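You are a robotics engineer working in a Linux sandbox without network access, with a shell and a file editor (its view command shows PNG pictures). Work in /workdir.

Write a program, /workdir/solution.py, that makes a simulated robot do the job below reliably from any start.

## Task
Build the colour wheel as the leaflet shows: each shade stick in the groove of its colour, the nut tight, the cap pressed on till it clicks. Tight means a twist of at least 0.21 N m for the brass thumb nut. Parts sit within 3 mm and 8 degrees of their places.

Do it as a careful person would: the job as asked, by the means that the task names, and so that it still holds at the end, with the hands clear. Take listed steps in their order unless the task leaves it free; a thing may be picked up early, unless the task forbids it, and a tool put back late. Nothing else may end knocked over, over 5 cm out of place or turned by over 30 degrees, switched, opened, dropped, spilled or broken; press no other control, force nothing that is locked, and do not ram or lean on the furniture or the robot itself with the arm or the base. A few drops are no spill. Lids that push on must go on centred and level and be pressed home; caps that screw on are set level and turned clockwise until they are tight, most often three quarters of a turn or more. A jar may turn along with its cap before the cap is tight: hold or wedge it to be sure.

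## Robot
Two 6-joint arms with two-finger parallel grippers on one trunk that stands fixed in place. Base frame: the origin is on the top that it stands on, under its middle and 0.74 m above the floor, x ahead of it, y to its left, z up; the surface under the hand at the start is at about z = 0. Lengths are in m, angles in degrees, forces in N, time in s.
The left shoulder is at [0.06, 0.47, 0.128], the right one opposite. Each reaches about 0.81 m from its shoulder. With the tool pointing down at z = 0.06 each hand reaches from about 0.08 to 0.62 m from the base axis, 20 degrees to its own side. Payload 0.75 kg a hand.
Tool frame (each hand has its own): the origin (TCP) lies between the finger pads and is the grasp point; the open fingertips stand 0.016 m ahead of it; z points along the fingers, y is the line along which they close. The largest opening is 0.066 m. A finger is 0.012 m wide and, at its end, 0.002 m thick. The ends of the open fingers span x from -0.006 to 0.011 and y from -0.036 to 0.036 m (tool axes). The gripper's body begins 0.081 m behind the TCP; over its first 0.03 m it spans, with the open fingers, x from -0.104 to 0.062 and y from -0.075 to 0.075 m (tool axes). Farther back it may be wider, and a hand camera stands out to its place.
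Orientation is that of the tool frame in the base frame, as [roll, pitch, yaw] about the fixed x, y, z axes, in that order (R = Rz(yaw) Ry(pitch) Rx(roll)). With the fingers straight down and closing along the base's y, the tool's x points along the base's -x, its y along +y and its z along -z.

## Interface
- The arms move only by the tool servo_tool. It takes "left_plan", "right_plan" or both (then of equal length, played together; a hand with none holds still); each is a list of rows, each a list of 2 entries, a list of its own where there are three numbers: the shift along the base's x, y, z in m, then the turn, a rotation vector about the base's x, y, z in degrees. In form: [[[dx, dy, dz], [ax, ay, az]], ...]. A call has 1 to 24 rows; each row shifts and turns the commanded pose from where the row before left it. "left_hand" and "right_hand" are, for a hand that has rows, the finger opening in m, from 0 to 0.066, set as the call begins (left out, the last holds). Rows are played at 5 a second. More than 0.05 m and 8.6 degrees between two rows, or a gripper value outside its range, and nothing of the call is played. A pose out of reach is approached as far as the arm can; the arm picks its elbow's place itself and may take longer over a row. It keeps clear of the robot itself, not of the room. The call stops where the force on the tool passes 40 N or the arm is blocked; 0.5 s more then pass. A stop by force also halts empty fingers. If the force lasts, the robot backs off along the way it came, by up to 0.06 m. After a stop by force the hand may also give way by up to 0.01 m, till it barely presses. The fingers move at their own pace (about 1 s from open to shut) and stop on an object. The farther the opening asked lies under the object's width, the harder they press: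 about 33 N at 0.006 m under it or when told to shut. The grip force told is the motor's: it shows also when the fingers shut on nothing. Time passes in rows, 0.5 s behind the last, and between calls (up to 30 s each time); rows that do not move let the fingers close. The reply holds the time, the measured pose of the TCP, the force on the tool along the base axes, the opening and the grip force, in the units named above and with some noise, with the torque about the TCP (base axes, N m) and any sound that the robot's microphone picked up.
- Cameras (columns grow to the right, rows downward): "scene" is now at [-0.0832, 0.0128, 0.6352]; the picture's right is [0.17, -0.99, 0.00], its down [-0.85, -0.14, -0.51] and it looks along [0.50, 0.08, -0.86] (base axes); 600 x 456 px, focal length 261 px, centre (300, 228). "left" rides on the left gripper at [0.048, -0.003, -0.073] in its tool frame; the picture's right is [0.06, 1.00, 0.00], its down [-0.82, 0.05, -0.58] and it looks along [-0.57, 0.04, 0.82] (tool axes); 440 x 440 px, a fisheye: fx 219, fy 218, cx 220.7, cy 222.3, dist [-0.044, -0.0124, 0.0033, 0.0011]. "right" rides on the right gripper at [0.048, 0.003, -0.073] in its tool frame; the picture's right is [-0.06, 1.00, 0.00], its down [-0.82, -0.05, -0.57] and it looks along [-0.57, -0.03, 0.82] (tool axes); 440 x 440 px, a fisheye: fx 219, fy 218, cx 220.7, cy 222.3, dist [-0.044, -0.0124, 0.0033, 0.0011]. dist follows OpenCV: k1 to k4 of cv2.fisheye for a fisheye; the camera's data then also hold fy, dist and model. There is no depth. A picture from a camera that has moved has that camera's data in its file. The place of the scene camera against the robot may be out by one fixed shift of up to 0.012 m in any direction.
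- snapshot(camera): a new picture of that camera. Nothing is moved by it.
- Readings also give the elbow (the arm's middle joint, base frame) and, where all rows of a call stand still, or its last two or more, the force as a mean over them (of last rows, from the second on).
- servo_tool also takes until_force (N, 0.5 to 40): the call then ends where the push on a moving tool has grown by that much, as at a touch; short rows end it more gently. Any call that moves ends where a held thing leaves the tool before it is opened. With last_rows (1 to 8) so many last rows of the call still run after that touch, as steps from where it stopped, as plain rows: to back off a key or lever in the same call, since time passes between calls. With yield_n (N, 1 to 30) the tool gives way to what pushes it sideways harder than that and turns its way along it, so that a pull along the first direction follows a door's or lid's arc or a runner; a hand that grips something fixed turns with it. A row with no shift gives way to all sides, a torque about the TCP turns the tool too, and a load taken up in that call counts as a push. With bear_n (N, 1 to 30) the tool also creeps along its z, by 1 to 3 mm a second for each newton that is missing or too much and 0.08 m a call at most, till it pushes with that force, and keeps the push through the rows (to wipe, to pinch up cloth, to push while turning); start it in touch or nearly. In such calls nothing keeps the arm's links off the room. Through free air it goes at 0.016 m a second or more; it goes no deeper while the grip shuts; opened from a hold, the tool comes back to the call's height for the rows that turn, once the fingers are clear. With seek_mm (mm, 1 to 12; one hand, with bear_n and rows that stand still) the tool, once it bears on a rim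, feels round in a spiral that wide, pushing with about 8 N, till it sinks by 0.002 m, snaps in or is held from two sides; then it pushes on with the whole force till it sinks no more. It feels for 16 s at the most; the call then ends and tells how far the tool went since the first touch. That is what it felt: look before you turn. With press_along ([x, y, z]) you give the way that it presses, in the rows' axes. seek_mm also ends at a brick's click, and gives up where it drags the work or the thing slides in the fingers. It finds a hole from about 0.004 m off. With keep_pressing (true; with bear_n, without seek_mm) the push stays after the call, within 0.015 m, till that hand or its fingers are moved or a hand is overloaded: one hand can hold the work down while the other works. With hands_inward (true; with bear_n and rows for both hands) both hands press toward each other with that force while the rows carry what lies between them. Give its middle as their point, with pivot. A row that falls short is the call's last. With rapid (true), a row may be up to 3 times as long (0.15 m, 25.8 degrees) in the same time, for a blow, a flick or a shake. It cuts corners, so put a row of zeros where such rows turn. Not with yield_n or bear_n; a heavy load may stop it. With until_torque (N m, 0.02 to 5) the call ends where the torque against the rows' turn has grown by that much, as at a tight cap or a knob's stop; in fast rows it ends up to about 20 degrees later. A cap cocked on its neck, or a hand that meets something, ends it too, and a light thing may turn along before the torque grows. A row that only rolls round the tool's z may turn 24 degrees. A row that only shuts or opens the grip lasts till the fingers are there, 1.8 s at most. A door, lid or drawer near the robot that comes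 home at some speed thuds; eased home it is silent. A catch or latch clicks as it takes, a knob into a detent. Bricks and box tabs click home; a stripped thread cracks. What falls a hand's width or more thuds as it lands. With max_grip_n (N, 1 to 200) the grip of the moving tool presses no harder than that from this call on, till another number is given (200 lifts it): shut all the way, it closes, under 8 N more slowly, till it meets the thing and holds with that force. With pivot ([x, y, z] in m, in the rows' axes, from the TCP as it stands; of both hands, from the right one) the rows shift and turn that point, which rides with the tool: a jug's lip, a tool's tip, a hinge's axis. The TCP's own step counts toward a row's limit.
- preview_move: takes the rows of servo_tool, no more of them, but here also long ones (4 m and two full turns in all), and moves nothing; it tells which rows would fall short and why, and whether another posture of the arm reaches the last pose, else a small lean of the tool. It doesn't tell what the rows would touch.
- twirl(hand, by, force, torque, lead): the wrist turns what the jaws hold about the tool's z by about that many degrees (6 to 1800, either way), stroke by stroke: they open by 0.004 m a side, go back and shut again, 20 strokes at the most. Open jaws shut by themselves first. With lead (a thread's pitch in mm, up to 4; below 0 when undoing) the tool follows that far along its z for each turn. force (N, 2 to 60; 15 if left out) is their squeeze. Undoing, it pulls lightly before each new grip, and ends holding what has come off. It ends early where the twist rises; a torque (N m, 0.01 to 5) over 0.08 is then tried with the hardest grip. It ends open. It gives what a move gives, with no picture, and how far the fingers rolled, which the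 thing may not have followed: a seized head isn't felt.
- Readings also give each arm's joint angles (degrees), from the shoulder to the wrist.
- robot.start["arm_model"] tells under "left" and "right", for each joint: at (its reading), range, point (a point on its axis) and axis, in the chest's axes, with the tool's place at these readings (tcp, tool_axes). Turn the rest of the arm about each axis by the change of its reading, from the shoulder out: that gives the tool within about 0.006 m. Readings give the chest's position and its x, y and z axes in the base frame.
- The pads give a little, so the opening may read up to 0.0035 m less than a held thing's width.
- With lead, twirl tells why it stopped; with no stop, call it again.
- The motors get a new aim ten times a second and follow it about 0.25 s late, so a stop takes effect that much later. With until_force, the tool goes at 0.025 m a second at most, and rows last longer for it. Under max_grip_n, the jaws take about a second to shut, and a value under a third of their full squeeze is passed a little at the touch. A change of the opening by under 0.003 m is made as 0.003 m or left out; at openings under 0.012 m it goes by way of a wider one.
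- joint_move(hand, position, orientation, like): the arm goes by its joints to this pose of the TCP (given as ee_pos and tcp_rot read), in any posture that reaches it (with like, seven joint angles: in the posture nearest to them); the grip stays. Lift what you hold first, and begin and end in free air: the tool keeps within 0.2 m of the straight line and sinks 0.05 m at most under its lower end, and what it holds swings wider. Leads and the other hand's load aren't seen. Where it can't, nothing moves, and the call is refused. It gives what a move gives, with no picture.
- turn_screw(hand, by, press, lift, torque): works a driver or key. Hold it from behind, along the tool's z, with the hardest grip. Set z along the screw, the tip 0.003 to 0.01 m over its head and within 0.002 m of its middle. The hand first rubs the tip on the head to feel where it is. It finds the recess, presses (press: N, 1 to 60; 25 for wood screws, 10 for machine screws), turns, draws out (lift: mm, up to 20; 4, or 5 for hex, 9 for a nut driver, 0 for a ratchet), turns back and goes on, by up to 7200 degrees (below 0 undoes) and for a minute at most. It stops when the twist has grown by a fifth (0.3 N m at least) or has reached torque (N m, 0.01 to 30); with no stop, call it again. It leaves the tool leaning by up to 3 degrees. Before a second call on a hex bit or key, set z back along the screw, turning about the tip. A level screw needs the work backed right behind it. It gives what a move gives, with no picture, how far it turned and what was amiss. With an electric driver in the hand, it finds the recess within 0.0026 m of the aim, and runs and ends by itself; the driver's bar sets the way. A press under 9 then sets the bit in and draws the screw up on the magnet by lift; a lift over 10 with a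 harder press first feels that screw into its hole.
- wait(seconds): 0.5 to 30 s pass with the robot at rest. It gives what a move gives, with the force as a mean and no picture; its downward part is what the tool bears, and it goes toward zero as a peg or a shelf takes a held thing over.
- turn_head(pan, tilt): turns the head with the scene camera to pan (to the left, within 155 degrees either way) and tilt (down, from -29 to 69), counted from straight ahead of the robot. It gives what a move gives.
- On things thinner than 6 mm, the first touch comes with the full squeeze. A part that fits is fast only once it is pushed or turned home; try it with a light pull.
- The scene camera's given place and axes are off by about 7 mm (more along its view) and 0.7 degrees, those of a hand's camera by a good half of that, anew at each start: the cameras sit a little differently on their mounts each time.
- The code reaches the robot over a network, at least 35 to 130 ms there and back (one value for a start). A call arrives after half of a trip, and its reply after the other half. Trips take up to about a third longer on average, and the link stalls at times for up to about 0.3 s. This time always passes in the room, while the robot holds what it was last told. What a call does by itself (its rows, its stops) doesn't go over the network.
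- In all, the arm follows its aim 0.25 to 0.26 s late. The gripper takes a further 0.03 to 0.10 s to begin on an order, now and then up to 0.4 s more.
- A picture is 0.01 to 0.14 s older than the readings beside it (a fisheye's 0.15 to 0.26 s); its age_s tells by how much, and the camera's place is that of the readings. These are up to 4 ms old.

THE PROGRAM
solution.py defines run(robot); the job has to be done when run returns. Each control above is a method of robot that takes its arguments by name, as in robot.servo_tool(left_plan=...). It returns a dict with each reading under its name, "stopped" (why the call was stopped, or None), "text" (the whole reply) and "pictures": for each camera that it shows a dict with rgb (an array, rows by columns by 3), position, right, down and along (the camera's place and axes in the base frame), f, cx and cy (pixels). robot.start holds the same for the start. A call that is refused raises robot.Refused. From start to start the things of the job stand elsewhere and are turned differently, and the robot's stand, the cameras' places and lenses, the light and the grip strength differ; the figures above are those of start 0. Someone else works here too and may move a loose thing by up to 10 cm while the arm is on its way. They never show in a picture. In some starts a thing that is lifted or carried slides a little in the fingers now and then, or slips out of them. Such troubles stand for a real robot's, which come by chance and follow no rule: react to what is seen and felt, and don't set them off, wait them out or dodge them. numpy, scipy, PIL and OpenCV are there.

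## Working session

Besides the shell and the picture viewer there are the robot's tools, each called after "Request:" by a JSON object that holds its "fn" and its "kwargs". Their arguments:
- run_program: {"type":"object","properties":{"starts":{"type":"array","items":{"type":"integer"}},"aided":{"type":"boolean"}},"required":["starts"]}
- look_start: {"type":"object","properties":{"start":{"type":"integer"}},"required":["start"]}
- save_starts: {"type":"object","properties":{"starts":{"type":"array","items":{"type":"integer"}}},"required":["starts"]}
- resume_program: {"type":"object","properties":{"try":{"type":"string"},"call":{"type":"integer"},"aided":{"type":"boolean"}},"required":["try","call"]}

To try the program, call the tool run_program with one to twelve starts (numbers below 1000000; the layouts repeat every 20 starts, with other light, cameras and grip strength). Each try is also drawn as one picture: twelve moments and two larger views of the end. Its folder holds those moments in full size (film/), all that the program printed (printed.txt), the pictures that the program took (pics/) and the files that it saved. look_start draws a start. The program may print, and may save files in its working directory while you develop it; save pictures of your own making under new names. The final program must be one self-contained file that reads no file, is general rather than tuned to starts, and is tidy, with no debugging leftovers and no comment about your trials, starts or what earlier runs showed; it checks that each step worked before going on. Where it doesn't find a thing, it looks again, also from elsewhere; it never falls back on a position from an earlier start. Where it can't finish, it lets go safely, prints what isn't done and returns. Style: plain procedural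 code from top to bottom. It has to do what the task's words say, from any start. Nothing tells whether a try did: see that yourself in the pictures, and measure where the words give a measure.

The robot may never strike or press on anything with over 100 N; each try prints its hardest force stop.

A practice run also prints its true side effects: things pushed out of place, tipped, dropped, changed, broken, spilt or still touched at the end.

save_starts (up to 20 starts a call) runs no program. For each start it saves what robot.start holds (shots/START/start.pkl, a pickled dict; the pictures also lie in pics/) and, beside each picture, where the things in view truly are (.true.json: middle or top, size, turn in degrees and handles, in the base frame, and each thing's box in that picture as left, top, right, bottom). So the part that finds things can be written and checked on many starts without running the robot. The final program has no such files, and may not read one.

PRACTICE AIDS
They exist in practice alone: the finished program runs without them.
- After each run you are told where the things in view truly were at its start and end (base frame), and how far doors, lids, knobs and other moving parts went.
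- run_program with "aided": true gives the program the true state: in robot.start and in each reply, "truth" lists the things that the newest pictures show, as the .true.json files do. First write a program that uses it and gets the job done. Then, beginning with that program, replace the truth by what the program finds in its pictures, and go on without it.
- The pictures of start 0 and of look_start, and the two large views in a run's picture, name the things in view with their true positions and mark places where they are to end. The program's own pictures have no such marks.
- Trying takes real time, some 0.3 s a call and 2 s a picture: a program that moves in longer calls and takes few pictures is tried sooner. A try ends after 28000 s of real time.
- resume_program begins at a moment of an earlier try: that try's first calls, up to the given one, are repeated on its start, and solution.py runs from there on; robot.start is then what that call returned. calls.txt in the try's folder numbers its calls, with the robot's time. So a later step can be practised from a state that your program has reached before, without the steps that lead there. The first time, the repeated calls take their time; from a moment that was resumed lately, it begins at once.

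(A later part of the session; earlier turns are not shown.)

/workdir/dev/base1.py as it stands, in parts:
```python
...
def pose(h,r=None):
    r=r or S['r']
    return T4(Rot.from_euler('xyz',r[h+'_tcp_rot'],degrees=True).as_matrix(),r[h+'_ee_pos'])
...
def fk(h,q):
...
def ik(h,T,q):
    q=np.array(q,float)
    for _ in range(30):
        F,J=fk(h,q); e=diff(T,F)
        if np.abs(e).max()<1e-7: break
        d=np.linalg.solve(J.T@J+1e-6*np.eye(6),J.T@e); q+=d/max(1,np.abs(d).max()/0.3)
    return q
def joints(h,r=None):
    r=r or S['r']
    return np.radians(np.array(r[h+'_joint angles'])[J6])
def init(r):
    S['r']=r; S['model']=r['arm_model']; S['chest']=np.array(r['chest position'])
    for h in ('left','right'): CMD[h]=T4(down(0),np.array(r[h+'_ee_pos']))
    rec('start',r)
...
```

```bash
cd /workdir; cut -c1-260 runs/004_start0/printed.txt | head -56
```

```text
go left [0.25 0.3  0.24] err [ 0.9 -4.1  3.1] [ 0.4  0.7 -0.1] None [6.2, -7.9, 3.4] [42.2, -18.6, 0.0, 106.3, 0.2, 93.0, 42.1] t 2.0 
go right [ 0.259  -0.1019  0.2   ] err [-2.8   -4.177  0.5  ] [-0.4  0.5 -0.5] None [-6.1, -10.7, -3.9] [61.6, 11.0, 0.0, 81.1, 0.2, 88.6, 2.0] t 4.7 
go right [ 0.289 -0.05   0.18 ] err [-2.2    -0.8385 -0.2   ] [-0.2  0.4 -0.1] None [-8.8, -15.1, -6.5] [61.5, 24.4, 0.0, 65.0, 0.2, 91.0, 1.6] t 6.4 
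go right [0.319 0.002 0.18 ] err [-2.3 -3.2  0. ] [-0.7  0.6 -0.1] None [-6.9, -10.3, -2.6] [61.4, 26.2, 0.0, 63.2, -0.2, 76.5, 1.5] t 8.2 
go right [0.319 0.002 0.18 ] err [  0.5   0.4 -17.9] [-2.1  1.4 -0.1] None [7.6, 14.0, 1.7] [61.4, 18.5, 0.0, 82.0, -0.7, 52.0, 1.8] t 9.8 
go right [ 0.289 -0.05   0.18 ] err [ -0.7      0.7615 -14.8   ] [-1.8  1.3 -0.2] None [3.0, 5.2, -3.0] [61.6, 15.5, 0.0, 82.4, -0.2, 69.3, 1.8] t 11.6 
go right [ 0.259  -0.1019  0.16  ] err [  1.2     1.723 -11.2  ] [-1.   0.7 -0.2] None [6.0, 12.9, 0.1] [61.5, 14.0, 0.0, 86.8, 0.1, 80.5, 1.7] t 13.4 
go right [ 0.259  -0.1019  0.11  ] err [-0.3   -2.877  2.4  ] [ 0.1  0.1 -0.2] None [1.4, 2.9, 5.2] [61.4, 14.0, 0.0, 94.0, 0.1, 72.0, 1.5] t 15.0 
go right [ 0.274  -0.0759  0.09  ] err [-1.9    -5.0577  0.    ] [-0.6  0.4 -0.2] None [-6.6, -12.2, -1.0] [61.3, 20.8, 0.0, 88.2, 0.1, 71.8, 1.4] t 16.6 
go right [ 0.274  -0.0759  0.09  ] err [ -1.3     -2.3577 -11.4   ] [-1.9  1.2  0. ] None [7.5, 12.4, 0.0] [61.6, 14.2, 0.0, 101.6, -0.3, 51.4, 1.8] t 18.2 
go right [ 0.264  -0.0933  0.1   ] err [-2.5    -2.6372 -0.1   ] [-0.2  0.2 -0. ] None [-7.1, -13.1, -2.9] [61.5, 26.6, 0.0, 78.2, 0.5, 90.5, 1.4] t 20.2 
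go right [ 0.254  -0.1106  0.09  ] err [-0.2    -1.5167 -7.    ] [-1.4  0.9  0.1] None [6.0, 10.4, -1.8] [62.2, -1.7, 0.0, 130.9, -6.1, 12.5, 7.7] t 22.8 
go right [ 0.249  -0.1192  0.08  ] err [3.6    4.1436 2.    ] [-13.4   7.9   0.3] None [4.6, 9.3, -1.9] [62.0, -2.6, 0.0, 135.9, -22.5, 2.6, 23.8] t 23.9 
go right [ 0.259  -0.1019  0.12  ] err [ -7.1   -14.177 -39.3  ] [ 21.  -11.8   0. ] None [5.1, 3.9, -4.6] [62.1, -2.6, 0.0, 136.0, -24.4, 2.9, 26.0] t 25.0 
go right [ 0.2324 -0.048   0.1   ] err [ -5.5975 -14.4    -31.1   ] [ 12.6 -22.5   0.3] None [-2.7, -10.9, -0.6] [76.0, 12.4, 0.0, 109.8, -27.7, 43.0, 63.7] t 27.2 
go right [0.219 0.002 0.1  ] err [ -5.  -14.5 -34. ] [ -0.4 -25.9   0.3] None [-2.1, -14.2, -1.3] [81.7, 27.1, 0.0, 87.0, -28.5, 65.3, 93.3] t 29.2 
go right [0.2284 0.0443 0.1   ] err [ -8.4692 -13.8618 -33.1   ] [-11.5 -23.8   0.9] None [-2.3, -21.4, -1.5] [81.6, 43.5, 0.0, 57.7, -25.2, 87.2, 108.7] t 31.2 
go right [0.219 0.002 0.1  ] err [ -7.  -13.3 -46.8] [ -2.4 -25.5   0.1] None [1.4, 16.0, -2.7] [81.9, 29.5, 0.0, 85.5, -28.0, 66.5, 93.4] t 33.2 
go right [ 0.2324 -0.048   0.1   ] err [ -7.9975 -12.9    -42.6   ] [ 11.2 -21.9   0.3] None [1.9, 10.9, -2.5] [76.3, 14.2, 0.0, 109.2, -27.3, 43.2, 63.9] t 35.2 
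go right [ 0.269  -0.0846  0.1   ] err [ -7.5    -11.4975 -41.1   ] [ 20.7 -11.8  -0.2] None [4.7, 11.2, -1.9] [62.0, 8.0, 0.0, 117.7, -1.4, 30.6, 3.2] t 37.2 
go right [ 0.319 -0.098  0.1  ] err [ -8.6 -11.7 -32. ] [25.5  0.7  0.3] None [-8.5, -8.2, -1.0] [47.3, 11.9, 0.0, 110.6, 26.7, 41.9, -60.6] t 39.2 
go right [ 0.369  -0.0846  0.1   ] err [ -8.9    -12.3975 -33.4   ] [21.7 14.  -0.3] None [-11.4, -8.9, -1.3] [40.8, 26.1, 0.0, 88.4, 28.5, 64.5, -91.2] t 41.1 
go right [ 0.3956 -0.0623  0.1   ] err [ -8.9044 -14.9212 -32.9   ] [15.8 20.7 -0.7] None [-12.5, -12.0, -1.5] [40.6, 38.2, 0.0, 67.4, 25.8, 81.1, -104.4] t 42.9 
go right [ 0.369  -0.0846  0.1   ] err [ -6.8    -14.6975 -47.3   ] [20.4 14.9 -0.1] None [12.7, 10.1, -1.6] [40.6, 28.2, 0.0, 87.6, 28.0, 64.9, -91.7] t 44.7 
go right [ 0.319 -0.098  0.1  ] err [ -6.9 -12.6 -42.5] [24.6  1.8 -0.1] None [9.0, 7.8, -2.4] [47.0, 13.6, 0.0, 110.1, 27.0, 42.2, -60.9] t 46.7 
go right [ 0.269  -0.0846  0.1   ] err [ -7.2    -14.4975 -41.1   ] [ 20.7 -11.9   0. ] None [6.1, 10.5, -2.1] [61.8, 7.6, 0.0, 118.3, -1.3, 30.3, 2.7] t 48.7 
go right [ 0.274  -0.0759  0.09  ] err [ -9.7    -17.2577 -32.    ] [ 21.6 -12.4   0. ] None [-4.0, -9.3, 2.1] [61.8, 8.3, 0.0, 117.8, -1.4, 29.0, 2.9] t 50.1 
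go right [ 0.2  -0.12  0.2 ] err [ -5.2 -11.5 -41.6] [ 20.9 -12.1   0.3] None [2.9, 4.0, -4.0] [70.7, -11.5, 0.0, 119.6, -5.8, 48.3, 13.4] t 98.5 
go right [ 0.12 -0.12  0.15] err [ -3.2 -14.6 -31.1] [ -0.1 -26.2   0.3] None [0.9, -10.6, -2.4] [95.4, 1.2, 0.0, 114.2, -27.9, 69.7, 105.9] t 100.7 
0.066 0.066 0.1
0.05 0.0499 0.0
0.03 0.03 0.1
0.02 0.0199 0.0
0.012 0.012 0.1
0.0 0.0 26.2
0.066 0.066 0.0
go right [ 0.25 -0.3   0.24] err [ -7.4  -7.9 -33.8] [ -0.6 -25.6   0.4] None [3.9, 6.1, 2.2] [59.5, -32.1, 0.0, 127.3, -23.1, 72.9, 63.5] t 120.2 
go left [0.259  0.1059 0.2   ] err [-2.7    2.077  4.1  ] [0.3 0.7 0.2] None [-5.4, 11.8, -5.8] [61.3, 10.7, 0.0, 80.8, 0.5, 89.2, 1.4] t 122.9 
go left [0.289 0.054 0.18 ] err [-2.2     0.4385  3.4   ] [ 0.4  0.8 -0.2] None [-8.7, 14.2, -5.3] [61.2, 23.9, 0.0, 65.2, 0.5, 91.7, 1.0] t 124.7 
go left [0.319 0.002 0.18 ] err [-2.1  2.4  1.8] [ 0.6  1.  -0.4] None [-8.2, 13.7, -4.1] [61.0, 25.6, 0.0, 63.9, 0.4, 76.5, 0.6] t 126.5 
go left [0.319 0.002 0.18 ] err [  0.8  -1.8 -15.2] [ 1.9  1.8 -0.3] None [7.7, -14.1, 1.4] [60.9, 18.1, 0.0, 82.1, 0.4, 52.5, 0.5] t 128.0 
go left [0.289 0.054 0.18 ] err [  2.3     -2.1615 -11.1   ] [ 1.4  1.5 -0.3] None [5.2, -9.1, -1.2] [60.9, 15.0, 0.0, 82.5, 0.4, 69.5, 0.5] t 129.8 
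go left [0.259  0.1059 0.16  ] err [ 1.7   -1.223 -7.1  ] [ 1.2  1.3 -0.2] None [7.3, -12.8, 0.8] [61.0, 13.5, 0.0, 86.8, 0.5, 81.5, 0.6] t 131.6 
go left [0.259  0.1059 0.11  ] err [0.    0.977 6.7  ] [-0.2  0.4 -0.2] None [1.6, -2.1, 4.4] [61.0, 13.5, 0.0, 93.9, 0.5, 72.7, 0.7] t 133.2 
go left [0.274  0.0799 0.09  ] err [-3.      5.2577  3.8   ] [ 0.4  0.8 -0.2] None [-6.6, 10.7, -0.6] [61.0, 19.8, 0.0, 89.0, 0.5, 72.0, 0.6] t 134.9 
go left [0.274  0.0799 0.09  ] err [-0.7     3.1577 -8.3   ] [ 1.8  1.6 -0.3] None [8.1, -11.5, -1.0] [61.0, 13.4, 0.0, 102.2, 0.4, 51.7, 0.4] t 136.5 
go left [0.264  0.0973 0.1   ] err [-2.8     3.6372  4.    ] [0.2 0.5 0. ] None [-6.8, 12.6, -2.3] [61.1, 25.6, 0.0, 79.1, 0.7, 90.7, 0.9] t 138.5 
go left [0.254  0.1146 0.09  ] err [-1.5     1.4167 -2.3   ] [ 1.4  1.1 -0.3] None [6.6, -9.7, -2.3] [61.9, -2.9, 0.0, 131.2, -3.5, 13.6, 4.7] t 141.1 
go left [0.249  0.1232 0.08  ] err [ 0.9    -4.7436  4.1   ] [12.5  7.8 -0.7] None [4.5, -9.4, -2.5] [61.8, -3.7, 0.0, 137.2, -18.9, 1.3, 20.1] t 142.4 
go left [0.259  0.1059 0.12  ] err [ -8.7    13.377 -36.2  ] [-21.9 -12.2  -0.8] None [5.0, -4.2, -5.8] [61.8, -3.7, 0.0, 137.2, -19.7, 1.5, 20.5] t 143.5 
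go left [0.2324 0.052  0.1   ] err [ -8.2975  16.5    -27.5   ] [-13.4 -22.9  -0.5] None [-2.4, 10.2, -1.1] [76.2, 10.5, 0.0, 111.8, -28.3, 42.1, 64.3] t 145.7 
go left [0.219 0.002 0.1  ] err [ -8.7  15.7 -28.6] [  0.4 -26.8  -0.4] None [-1.2, 10.6, -0.3] [82.4, 25.7, 0.0, 88.6, -29.4, 65.4, 94.4] t 147.7 
go left [ 0.2284 -0.0403  0.1   ] err [-10.2692  12.4618 -29.8   ] [ 11.4 -24.3  -1. ] None [-3.7, 18.1, -1.6] [81.9, 42.6, 0.0, 59.0, -25.6, 86.9, 109.2] t 149.7 
go left [0.219 0.002 0.1  ] err [ -8.1  15.  -45.1] [  2.1 -26.3  -0.4] None [2.4, -14.1, -3.4] [82.3, 28.1, 0.0, 87.7, -29.1, 65.5, 94.5] t 151.6 
go left [0.2324 0.052  0.1   ] err [-10.0975  13.8    -37.1   ] [-11.7 -22.7  -0.6] None [2.2, -12.7, -2.0] [76.8, 12.7, 0.0, 110.6, -28.5, 43.2, 64.9] t 153.6 
go left [0.269  0.0886 0.1   ] err [-10.5     12.5975 -36.    ] [-21.4 -12.   -0.5] None [4.5, -10.6, -2.8] [61.9, 6.2, 0.0, 119.2, -0.8, 30.1, 2.0] t 155.7 
```

```bash
cd /workdir; cat > dev/an1.py <<'E'
import sys; sys.path.insert(0,'dev')
from base1 import *
L=pickle.load(open('runs/004_start0/log.pkl','rb'))
init(L[0][1])
np.set_printoptions(precision=2,suppress=True,linewidth=220)
h='right'
for i,(tag,r,cmd,rr) in enumerate(L[:95]):
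    if tag in('go','tri','wait') and i>1:
        q=ik(h,pose(h,r),joints(h,r)); 
        T,J=fk(h,q)
        tau=J.T@np.r_[r[h+'_force'],r[h+'_wrist_torque']]
        if i<26:
            qc=ik(h,cmd[h],q)
            print(i,tag,np.degrees(q-joints(h,r)),'e',np.degrees(qc-q),'tau',tau)
        elif tag!='go':
            if 'q0' not in globals(): q0=q
            print(i,tag,np.degrees(q-q0),'tau',tau)
E
python dev/an1.py; python - <<'E'
import pickle
L=pickle.load(open('/workdir/runs/004_start0/log.pkl','rb'))
for i in (24,26): print(L[i][0],L[i][1]['stopped'],[l for l in L[i][1]['text'].split('\n') if not l.startswith(('left_','right_'))], [k for k in L[i][1] if not k.startswith(('left_','right_'))])
E
```

```text
2 go [-0.04 -0.02  0.01  0.02 -0.06  0.01] e [ 0.04  0.59 -0.73 -0.22 -0.45 -0.45] tau [0.07 1.05 4.09 0.12 2.78 0.05]
4 go [-0.   -0.06  0.14  0.01 -0.05 -0.05] e [-0.1   0.1  -0.19 -0.21 -0.3  -0.2 ] tau [0.23 1.9  5.09 0.18 3.19 0.03]
6 go [-0.04 -0.04  0.11  0.01 -0.04  0.02] e [ 0.01  0.21 -0.19 -0.18 -0.92 -0.14] tau [0.58 1.09 3.6  0.19 2.86 0.  ]
8 go [ 0.02 -0.01 -0.06  0.    0.11  0.02] e [ 0.11 -2.06  0.43 -0.28 -0.86  0.07] tau [ 0.09 -0.06 -4.03  0.08 -2.67 -0.  ]
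10 go [ 0.   -0.06  0.08 -0.01  0.01 -0.01] e [-0.03 -1.84  0.17 -0.22 -0.52 -0.16] tau [-0.07  1.33 -0.72 -0.11 -1.37 -0.03]
12 go [ 0.01 -0.09  0.12  0.04 -0.1  -0.06] e [ 0.1  -1.57  0.06 -0.14  0.31 -0.08] tau [ 0.38 -0.01 -3.93  0.09 -3.1  -0.02]
14 go [ 0.   -0.01 -0.01  0.    0.06  0.02] e [ 0.2   0.62 -0.43 -0.11 -0.19  0.03] tau [ 0.08 -1.89 -2.11  0.   -0.33 -0.02]
16 go [ 0.05 -0.09  0.12  0.02 -0.1   0.06] e [ 0.15  0.53 -0.84 -0.13 -0.39 -0.01] tau [-0.01  1.23  4.67 -0.06  3.03 -0.01]
18 go [ 0.01  0.02  0.03 -0.03 -0.01 -0.07] e [ 0.08 -1.57  0.28 -0.24 -0.91  0.22] tau [-0.33 -0.4  -4.39 -0.06 -2.5   0.04]
20 go [-0.04 -0.01  0.09 -0.01 -0.05 -0.03] e [-0.07  0.48 -0.86 -0.12  0.09 -0.06] tau [ 0.04  1.34  4.4  -0.1   2.41 -0.  ]
22 go [-0.02  0.05  0.01  0.33  0.06 -0.4 ] e [ 0.22 -0.97  0.37 -1.98 -1.05  2.09] tau [-0.19  0.51 -3.2   0.01 -1.33  0.06]
24 go [ 0.03 -0.05  0.04 -1.69 -0.03  1.71] e [   0.93    2.24   10.39 -149.96   23.4   150.67] tau [ 0.11  0.58 -2.65 -0.1  -0.82 -0.08]
54 tri [0. 0. 0. 0. 0. 0.] tau [-0.2   0.68  3.73 -0.12  1.95 -0.07]
56 tri [ 0.18  0.04 -0.12  0.65  0.06  0.04] tau [-0.38  0.85  3.87 -0.01  1.74  0.06]
57 tri [ 0.48  0.16 -0.37  0.56  0.67  0.95] tau [-0.56  0.24  3.4  -0.01  1.64  0.09]
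59 tri [ 0.83  0.3  -0.61  0.29  0.87  1.51] tau [0.13 0.52 2.45 0.09 1.02 0.03]
60 tri [ 0.92  0.2  -0.51  0.58  1.16  1.44] tau [ 0.28  0.93  3.49 -0.01  1.52 -0.06]
62 tri [ 1.29  0.28 -0.72  0.4   1.68  2.58] tau [-0.51  0.91  3.49 -0.02  1.54  0.06]
63 tri [ 1.67  0.39 -0.83  0.41  2.05  3.12] tau [-0.52  0.62  3.56 -0.13  1.7  -0.02]
65 tri [ 2.09  0.62 -1.29  0.43  2.66  4.14] tau [-0.32  0.65  3.81  0.01  1.79  0.05]
66 tri [ 1.67  0.7  -1.38  1.38  2.65  2.4 ] tau [-0.01  0.05  2.59 -0.08  1.48 -0.03]
68 tri [ 1.51  0.69 -1.41  1.17  2.4   2.51] tau [ 0.19 -0.21  0.98  0.18  0.84  0.11]
69 tri [ 1.26  0.65 -1.34  0.98  1.5   1.77] tau [ 0.36 -0.84 -0.87  0.13 -0.33  0.05]
71 tri [ 1.12  0.68 -1.32  0.35  1.49  1.91] tau [ 0.08 -1.14 -1.3   0.11 -0.31  0.07]
72 tri [ 0.72  0.64 -1.23  0.58  1.05  0.69] tau [ 0.26 -1.14 -1.34 -0.04 -0.26 -0.06]
74 tri [ 0.44  0.69 -1.2   0.67  0.68  0.27] tau [ 0.06 -0.76 -2.34  0.09 -0.91  0.06]
75 tri [ 0.22  0.74 -1.17  0.08  0.52  0.3 ] tau [-0.2  -1.6  -2.57  0.02 -0.86  0.05]
77 tri [-0.29  0.67 -0.85  0.68 -0.03 -1.32] tau [ 0.19 -0.97 -2.72 -0.03 -1.05 -0.04]
78 tri [-0.64  0.7  -0.8   0.73 -0.2  -1.85] tau [ 0.16 -0.79 -2.85  0.01 -1.18 -0.02]
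80 tri [-0.85  0.66 -0.75  0.59 -0.22 -2.01] tau [ 0.34  0.15 -1.37  0.05 -0.55 -0.01]
81 tri [-1.14  0.66 -0.69  0.3  -0.58 -2.73] tau [ 0.86 -0.79 -2.64  0.09 -1.1  -0.05]
83 tri [-1.43  0.66 -0.52  0.74 -1.16 -3.56] tau [-0.45 -0.24 -2.45 -0.04 -1.11  0.05]
84 tri [-1.42  0.63 -0.4  -0.17 -1.46 -3.11] tau [ 0.08 -0.12 -1.61  0.15 -0.68  0.11]
86 tri [-1.81  0.59 -0.21  0.13 -2.23 -4.25] tau [ 0.47 -0.25 -2.22  0.05 -1.06 -0.03]
87 tri [-1.97  0.62 -0.15  0.29 -2.31 -4.54] tau [ 0.2   0.02 -1.4   0.12 -0.7   0.07]
89 tri [-2.31  0.58 -0.13  0.22 -2.32 -5.39] tau [ 0.02 -0.48 -1.9   0.04 -0.7   0.02]
90 tri [-2.19  0.55 -0.09 -0.15 -2.63 -4.32] tau [-0.52 -0.56 -2.9  -0.03 -1.25  0.07]
92 tri [-1.94  0.54 -0.02 -0.05 -2.67 -4.1 ] tau [-0.39  0.07 -1.13 -0.11 -0.78 -0.02]
93 tri [-1.87  0.55 -0.03  0.5  -2.25 -3.92] tau [-0.02  0.3  -1.04 -0.17 -0.79 -0.13]
go None ['time: 23.9', "right hand out of reach, approached as far as the arm can: row 2 (row 2: the arm can't take that pose from this posture; short by 0.004 m and 6.0 degrees)", "right joints allow a turn about the tool's z of: [160.0, -250.0]", 'chest position: [0.0001, 0.0001, 0.128]', 'chest axes: [[1.0, 0.0, 0.0], [0.0, 1.0, 0.0], [0.0, 0.0, 1.0]]', 'head pan, tilt: [9.5, 59.2]'] ['stopped', 'text', 'time', 'right hand out of reach, approached as far as the arm can', "right joints allow a turn about the tool's z of", 'chest position', 'chest axes', 'head pan, tilt', 'pictures']
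go None ['time: 25.0', "right hand out of reach, approached as far as the arm can: row 1 (row 1: the arm can't take that pose from this posture; short by 0.008 m and 8.0 degrees)", "right joints allow a turn about the tool's z of: [160.0, -220.0]", 'chest position: [0.0001, 0.0001, 0.128]', 'chest axes: [[1.0, 0.0, 0.0], [0.0, 1.0, 0.0], [0.0, 0.0, 1.0]]', 'head pan, tilt: [9.5, 59.2]'] ['stopped', 'text', 'time', 'right hand out of reach, approached as far as the arm can', "right joints allow a turn about the tool's z of", 'chest position', 'chest axes', 'head pan, tilt', 'pictures']
```

```bash
cd /workdir; cat > dev/vis0.py <<'E'
import numpy as np, cv2
from scipy.spatial.transform import Rotation as Rot
from scipy.ndimage import map_coordinates, gaussian_filter
def T4(R,p):
    T=np.eye(4); T[:3,:3]=R; T[:3,3]=p; return T
def inv(T):
    return T4(T[:3,:3].T,-T[:3,:3].T@T[:3,3])
def xf(T,P): return np.asarray(P)@T[:3,:3].T+T[:3,3]
def twist(v): return T4(Rot.from_rotvec(v[3:]).as_matrix(),v[:3])
def camT(pic):
    return T4(Rot.from_matrix(np.array([pic['right'],pic['down'],pic['along']]).T).as_matrix(),pic['position'])
def project(pic,P):
    P=np.asarray(P,float)
    if 'dist' not in pic:
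        return P[...,:2]/P[...,2:]*pic['f']+[pic['cx'],pic['cy']]
    r=np.hypot(P[...,0],P[...,1])+1e-12; t=np.arctan2(r,P[...,2]); k=pic['dist']; t2=t*t
    s=t*(1+t2*(k[0]+t2*(k[1]+t2*(k[2]+t2*k[3]))))/r
    return np.stack([P[...,0]*s*pic['f']+pic['cx'],P[...,1]*s*pic['fy']+pic['cy']],-1)
def rays(pic,uv):
    uv=np.asarray(uv,float)
    x=(uv[...,0]-pic['cx'])/pic['f']; y=(uv[...,1]-pic['cy'])/pic.get('fy',pic['f'])
    if 'dist' not in pic:
        d=np.stack([x,y,np.ones_like(x)],-1); return d/np.linalg.norm(d,axis=-1,keepdims=True)
    d=np.hypot(x,y)+1e-12; t=d.copy(); k=pic['dist']
    for _ in range(8):
        t2=t*t; t=d/(1+t2*(k[0]+t2*(k[1]+t2*(k[2]+t2*k[3]))))
    return np.stack([x/d*np.sin(t),y/d*np.sin(t),np.cos(t)],-1)
def sample(img,uv):
    sh=uv.shape[:-1]; m=uv.reshape(-1,2).astype(np.float32)
    return np.stack([map_coordinates(img[...,c],[m[:,1],m[:,0]],order=1,mode='nearest') for c in range(img.shape[2])],-1).reshape(sh+(img.shape[2],))
def tee(d):
    r0,r1,r2,w,W=d
    return np.array([[r0,-w],[r1,-w],[r1,-W],[r2,-W],[r2,W],[r1,W],[r1,w],[r0,w]])
def rz(a): return Rot.from_euler('z',a).as_matrix()
def draw(pic,uvs,s=3,cols=None,name='/tmp/a.png'):
    im=cv2.resize(pic['rgb'][...,::-1],None,fx=s,fy=s,interpolation=cv2.INTER_CUBIC)
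    for k,uv in enumerate(uvs):
        for u in uv:
            if np.isfinite(u).all(): cv2.circle(im,tuple(int(x) for x in np.round(((u+0.5)*s-0.5)*8)),8,[(0,0,255),(255,255,0),(0,255,0),(255,0,255),(0,255,255)][k%5],-1,cv2.LINE_AA,3)
    if name: cv2.imwrite(name,im)
    return im
E
cat > dev/an2.py <<'E'
import sys,pickle; sys.path.insert(0,'dev')
from vis0 import *
L=pickle.load(open('runs/004_start0/log.pkl','rb'))
P=[(h,x[1]['pictures'][h],x[3]) for x in L if x[0]=='snap wheel' for h in x[1]['pictures']]
print(len(P))
t=tee([0.036,0.07,0.08,0.0055,0.013])
pts=np.vstack([np.c_[t,np.zeros(8)]@rz(-k*np.pi/6).T for k in range(12)])
W=T4(rz(np.radians(-1)),[0.319,0.002,0.045])
ims=[]
for i in (1,2,7,17,42,48):
    h,pic,r=P[i]
    ims.append(draw(pic,[project(pic,xf(inv(camT(pic))@W,pts))],1.5,name=None))
cv2.imwrite('/tmp/a.png',np.vstack([np.hstack(ims[:3]),np.hstack(ims[3:])]))
E
python dev/an2.py
```

```text
84
```

View /tmp/a.png

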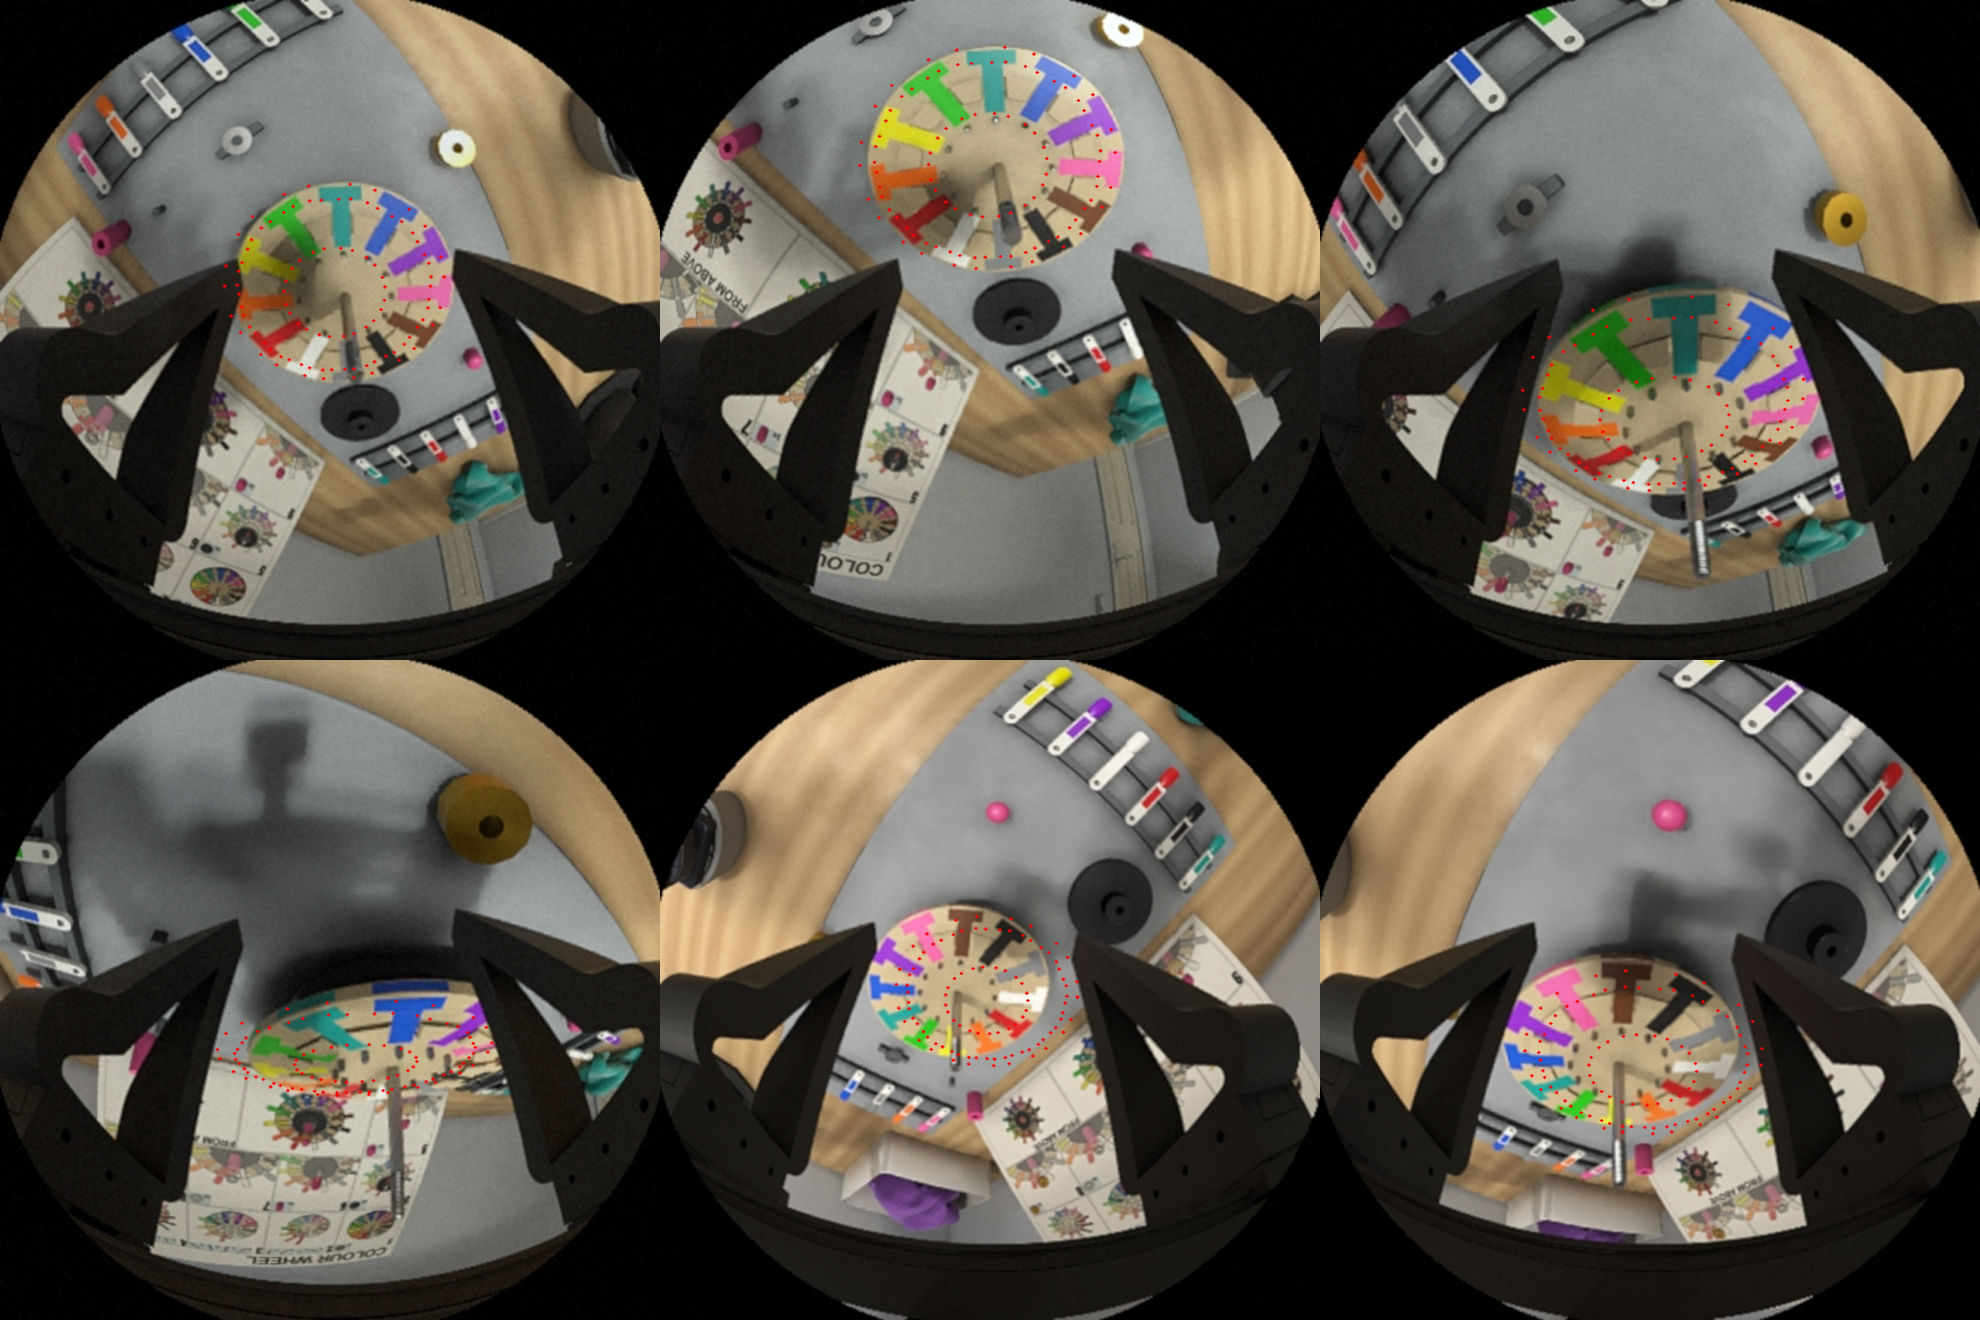

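```bash
cd /workdir; cat >> dev/vis0.py <<'E'
NAMES=['red','orange','yellow','green','teal','blue','purple','pink','brown','black','grey','white']
COL=np.array([[200,35,35],[225,105,25],[210,200,30],[50,175,35],[35,145,130],[35,85,200],[125,45,180],[235,100,170],[105,60,38],[38,38,38],[135,138,140],[230,228,222]],float)
WOOD=np.array([195,172,130.])
def feat(rgb):
    rgb=np.asarray(rgb,np.float32); s=rgb.sum(-1)+30
    return np.stack([(rgb[...,0]-rgb[...,1])/s,(rgb[...,2]-0.5*(rgb[...,0]+rgb[...,1]))/s,0.08*np.log(s)],-1)
def wheel_samples():
    P=[];C=[]
    for k in range(12):
        for r,t in ((0.041,0),(0.052,0),(0.063,0),(0.075,0),(0.075,0.008),(0.075,-0.008)):
            P.append(rz(-k*np.pi/6)@[r,t,0]); C.append(COL[k])
        for r in (0.02,0.046,0.058,0.067,0.076):
            P.append(rz(-(k+.5)*np.pi/6)@[r,0,0]); C.append(WOOD)
    return np.array(P),feat(np.array(C))
WP,WC=wheel_samples()
def ncc(F,uv,C,ok=None):
    h,w=F.shape[:2]
    v=F[np.clip(np.round(uv[...,1]).astype(int),0,h-1),np.clip(np.round(uv[...,0]).astype(int),0,w-1)]
    v=v-v.mean(-2,keepdims=True); c=C-C.mean(0)
    return (v*c).sum((-1,-2))/np.sqrt((v*v).sum((-1,-2))*(c*c).sum()+1e-9)
def coarse(pic,T,rng=27):
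    F=cv2.GaussianBlur(feat(pic['rgb']),(0,0),1.0)
    rs=np.random.RandomState(0)
    g=np.arange(-rng,rng+1,2.); sh=np.stack(np.meshgrid(g,g),-1).reshape(-1,2)
    uv=project(pic,xf(T,WP)); sc=ncc(F,uv[None]+sh[:,None],WC); b=sh[sc.argmax()]
    c=project(pic,T[:3,3]); a,b=rays(pic,c),rays(pic,c+b)
    T=twist(np.r_[0,0,0,np.cross(a,b)])@T
    for s in (1,1,.7,.5,.35,.25):
        V=rs.randn(300,6)*[0.003,0.003,0.006,0.04,0.04,0.04]*s; V[0]=0
        R=Rot.from_rotvec(V[:,3:]).as_matrix()
        Pw=np.einsum('nij,pj->npi',R,WP)+V[:,None,:3]
        sc=ncc(F,project(pic,xf(T,Pw)),WC); o=np.argsort(-sc)[:6]
        T=T@twist(V[o].mean(0))
    return T,sc.max()
def wheel_edges(d):
    r0,r1,r2,w,W=d; E=[]
    for s in (1,-1):
        for r in (0.0385,0.041,0.0435,0.046,0.067): E.append((r,s*w,0,s))
        for t in (0.001,0.003): E.append((r0,s*t,-1,0))
        for t in (0.0083,0.0108): E.append((r1,s*t,-1,0))
        for r in (0.0725,0.075,0.0775): E.append((r,s*W,0,s))
        for t in (0.0015,0.0045,0.0075,0.0105): E.append((r2,s*t,1,0))
    E=np.array(E); z=np.zeros(len(E))
    P=np.vstack([np.c_[E[:,:2],z]@rz(-k*np.pi/6).T for k in range(12)])
    N=np.vstack([np.c_[E[:,2:],z]@rz(-k*np.pi/6).T for k in range(12)])
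    return P,N,np.repeat(np.arange(12),len(E))
def find_edges(pic,T,P,N,cin,cout,rng):
    img=pic['rgb'].astype(np.float32)
    uv=project(pic,xf(T,P)); tg=project(pic,xf(T,P+1e-4*np.cross([0,0,1],N)))-uv
    n=np.c_[tg[:,1],-tg[:,0]]; n/=np.linalg.norm(n,axis=1,keepdims=True)
    n*=np.sign((n*(project(pic,xf(T,P+1e-4*N))-uv)).sum(1))[:,None]
    s=np.arange(-rng-2,rng+2.01,0.5)
    pr=sample(img,uv[:,None]+s[None,:,None]*n[:,None]); f=feat(pr)
    want=feat(cin)-feat(cout); m=np.linalg.norm(want,axis=1)
    step=f[:,:-6]-f[:,6:]
    err=np.linalg.norm(step-want[:,None],axis=2)/m[:,None]
    lvl=np.linalg.norm((f[:,:-6]-feat(cin)[:,None])[...,:2],axis=2)+np.linalg.norm((f[:,6:]-feat(cout)[:,None])[...,:2],axis=2)
    i=np.argmin(err+lvl+0.02*np.abs(s[3:-3]),1); a=np.arange(len(P))
    ok=(err[a,i]<0.65)&(lvl[a,i]<0.3)
    off=s[3:-3][i]
    for _ in range(2):
        q=sample(img,uv[:,None]+(off[:,None]+np.linspace(-2,2,9))[...,None]*n[:,None])
        dlt=q[:,0]-q[:,-1]
        t=((q-q[:,-1:])*dlt[:,None]).sum(2)/((dlt*dlt).sum(1)[:,None]+1e-6)
        off=off+np.clip((t[:,1:-1].sum(1)+0.5)*0.5-2,-1,1)
    return uv+off[:,None]*n,n,ok
def fit_pose(pic,T,P,uv,n,scale):
    for _ in range(5):
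        res=lambda T:((project(pic,xf(T,P))-uv)*n).sum(1)
        r=res(T); J=np.array([(res(T@twist(1e-5*e))-r)/1e-5 for e in np.eye(6)]).T
        w=1/(1+(r/scale)**2)**2
        H=J.T@(J*w[:,None])
        T=T@twist(-np.linalg.solve(H+np.diag([1e4]*3+[1e2]*3),J.T@(w*r)))
    return T,res(T)
def track(pic,T,d):
    P,N,K=wheel_edges(d)
    for rng,sc in ((4,3),(3,1.5),(2,0.8),(1.5,0.6)):
        uv,n,ok=find_edges(pic,T,P,N,COL[K],np.tile(WOOD,(len(K),1)),rng)
        T,r=fit_pose(pic,T,P[ok],uv[ok],n[ok],sc)
    ok[ok]=np.abs(r)<0.8
    return T,uv,n,ok,r[np.abs(r)<0.8]
E
cat > dev/an2.py <<'E'
import sys,pickle,time; sys.path.insert(0,'dev')
from vis0 import *
from scipy.optimize import least_squares
np.set_printoptions(precision=2,suppress=True,linewidth=220)
L=pickle.load(open('runs/004_start0/log.pkl','rb'))
P=[(h,x[1]['pictures'][h],x[3]) for x in L if x[0]=='snap wheel' for h in x[1]['pictures']]
d=np.array([0.036,0.07,0.08,0.0055,0.013])
W=T4(rz(np.radians(-1)),[0.319,0.002,0.04])
Ts=[coarse(pic,inv(camT(pic))@W) for h,pic,r in P]
print(np.array([t[1] for t in Ts])); Ts=[t[0] for t in Ts]
for it in range(4):
    O=[track(pic,T,d) for (h,pic,r),T in zip(P,Ts)]; Ts=[o[0] for o in O]
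    sel=[i for i,o in enumerate(O) if o[3].sum()>150]
    def res(x):
        dd=d.copy(); dd[[0,1,3,4]]=x[:4]; E=wheel_edges(dd)[0]; out=[]
        for j,i in enumerate(sel):
            T,uv,n,ok,_=O[i]
            out.append(((project(P[i][1],xf(T@twist(x[4+6*j:10+6*j]),E[ok]))-uv[ok])*n[ok]).sum(1))
        return np.concatenate(out)
    s=least_squares(res,np.r_[d[[0,1,3,4]],np.zeros(6*len(sel))],loss='soft_l1',f_scale=0.3,max_nfev=6,x_scale='jac')
    d[[0,1,3,4]]=s.x[:4]; print(d*1e3,len(sel),np.std(s.fun))
    for j,i in enumerate(sel): Ts[i]=Ts[i]@twist(s.x[4+6*j:10+6*j])
pickle.dump((Ts,[o[3].sum() for o in O]),open('dev/Ts4.pkl','wb'))
for i,((h,pic,r),o) in enumerate(zip(P,O)):
    Wm=camT(pic)@o[0]
    if i%42<26: print(i,h,o[3].sum(),round(o[4].std(),2),Wm[:3,3]*1e3,Rot.from_matrix(Wm[:3,:3]).as_rotvec(degrees=True))
E
time python dev/an2.py
```

```text
[0.99 0.99 0.98 0.98 0.99 0.99 0.99 0.99 0.96 0.99 0.91 0.86 0.86 0.92 0.92 0.91 0.89 0.91 0.94 0.95 0.9  0.89 0.87 0.94 0.94 0.94 0.93 0.94 0.94 0.94 0.94 0.95 0.95 0.94 0.92 0.91 0.89 0.87 0.85 0.86 0.9  0.91 0.98
 0.96 0.99 0.98 0.97 0.98 0.98 0.95 0.93 0.98 0.9  0.83 0.83 0.91 0.83 0.86 0.81 0.9  0.92 0.86 0.8  0.81 0.78 0.89 0.93 0.92 0.92 0.91 0.9  0.91 0.9  0.91 0.9  0.91 0.91 0.92 0.91 0.88 0.89 0.9  0.91 0.91]
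[36.71 70.43 80.    5.61 13.41] 77 0.2703399550758949
[37.29 70.46 80.    5.63 13.47] 80 0.270289757238098
[37.89 70.46 80.    5.63 13.48] 80 0.2720910173681404
[38.12 70.46 80.    5.63 13.48] 80 0.26792966200460033
0 right 314 0.27 [313.79   8.11  46.  ] [ 0.38 -1.49 -0.21]
1 right 323 0.25 [313.46   7.35  44.85] [ 0.47 -1.66 -0.26]
2 right 326 0.25 [314.18   6.61  43.45] [ 0.21 -1.89 -0.22]
3 right 315 0.22 [312.83   7.3   44.16] [-0.   -1.99  0.1 ]
4 right 325 0.24 [312.64   7.76  44.98] [ 0.26 -1.83  0.03]
5 right 318 0.25 [311.35   7.69  46.5 ] [ 0.33 -1.61  0.01]
6 right 307 0.25 [309.27   8.05  47.06] [ 0.4  -1.55  0.27]
7 right 301 0.24 [308.83   7.35  46.87] [ 0.42 -1.62  0.25]
8 right 271 0.27 [307.53   8.47  46.29] [ 0.35 -1.65  0.51]
9 right 325 0.23 [309.12   7.18  47.31] [ 0.59 -1.48  0.04]
10 right 192 0.33 [303.85  12.9   47.59] [ 0.55 -1.78  0.88]
11 right 132 0.29 [302.82  14.52  47.97] [ 0.41 -1.43  1.01]
12 right 134 0.3 [302.03  14.39  47.03] [ 0.2  -1.45  0.79]
13 right 202 0.26 [304.62  18.14  47.99] [ 0.91 -0.98  1.09]
14 right 219 0.28 [309.68  20.66  47.14] [ 1.25 -0.89  1.12]
15 right 218 0.29 [314.68  19.88  46.26] [ 1.39 -1.12  0.69]
16 right 173 0.27 [309.49  20.3   47.29] [ 1.28 -0.8   1.15]
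17 right 182 0.25 [304.51  18.03  48.31] [ 0.92 -0.97  1.17]
18 right 219 0.28 [304.77  10.16  47.39] [ 0.49 -1.62  0.82]
19 right 238 0.31 [308.63   2.59  41.04] [-0.42 -2.15  0.32]
20 right 221 0.27 [312.15  -2.07  36.29] [-0.72 -2.28 -0.04]
21 right 208 0.28 [314.68  -2.27  34.68] [-0.59 -2.37 -0.28]
22 right 198 0.29 [311.42  -1.98  36.76] [-0.62 -2.23  0.02]
23 right 225 0.31 [308.24   2.46  40.85] [-0.47 -2.11  0.37]
24 right 220 0.27 [305.09  10.45  47.23] [ 0.46 -1.66  0.67]
25 right 214 0.29 [304.95  10.74  47.29] [ 0.44 -1.66  0.75]
42 left 317 0.26 [295.04  -9.14  36.82] [-1.68  3.99 -4.47]
43 left 326 0.25 [300.25  -5.19  38.2 ] [-1.62  4.04 -4.64]
44 left 344 0.22 [308.11  -2.86  38.99] [-1.13  3.12 -4.55]
45 left 336 0.21 [313.97  -1.74  40.42] [-0.53  2.3  -3.47]
46 left 337 0.24 [305.89  -4.52  39.05] [-1.1   3.27 -4.01]
47 left 329 0.25 [300.35  -6.56  38.32] [-1.64  4.03 -3.81]
48 left 315 0.25 [304.46  -4.99  38.64] [-1.52  3.91 -3.39]
49 left 293 0.29 [307.43  -3.09  39.28] [-1.53  3.89 -3.29]
50 left 260 0.31 [312.55  -2.34  40.51] [-1.06  2.87 -2.84]
51 left 334 0.26 [302.92  -3.55  39.17] [-2.07  4.9  -3.33]
52 left 166 0.29 [324.23  -1.27  39.58] [ 0.24  0.91 -1.46]
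53 left 117 0.28 [328.28  -0.46  40.49] [ 0.43  0.23 -0.94]
54 left 113 0.3 [328.3   0.4  40.8] [ 0.61  0.27 -0.9 ]
55 left 202 0.3 [322.73   1.72  32.66] [ 1.15  2.49 -1.81]
56 left 178 0.27 [324.04   4.23  29.38] [ 1.58  3.77 -2.36]
57 left 187 0.26 [326.66   4.55  28.63] [ 1.38  4.67 -3.14]
58 left 163 0.3 [325.34   4.14  29.31] [ 1.63  3.79 -2.2 ]
59 left 185 0.3 [323.18   2.15  32.14] [ 1.21  2.56 -1.79]
60 left 204 0.29 [319.12  -2.2   39.47] [-0.39  1.85 -2.2 ]
61 left 211 0.26 [314.55  -4.21  49.25] [-2.29  1.2  -2.33]
62 left 203 0.29 [311.33  -0.53  55.2 ] [-3.59  1.37 -2.99]
63 left 208 0.31 [309.57   4.51  56.39] [-4.17  1.83 -3.5 ]
64 left 186 0.28 [311.76   0.51  55.8 ] [-3.68  1.35 -2.83]
65 left 188 0.27 [315.11  -3.62  49.45] [-2.3   1.2  -2.34]
66 left 204 0.29 [319.03  -2.17  39.67] [-0.36  1.68 -2.05]
67 left 197 0.29 [319.76  -2.02  39.68] [-0.36  1.72 -2.08]
real	1m25.042s
user	1m33.007s
sys	0m4.499s
```

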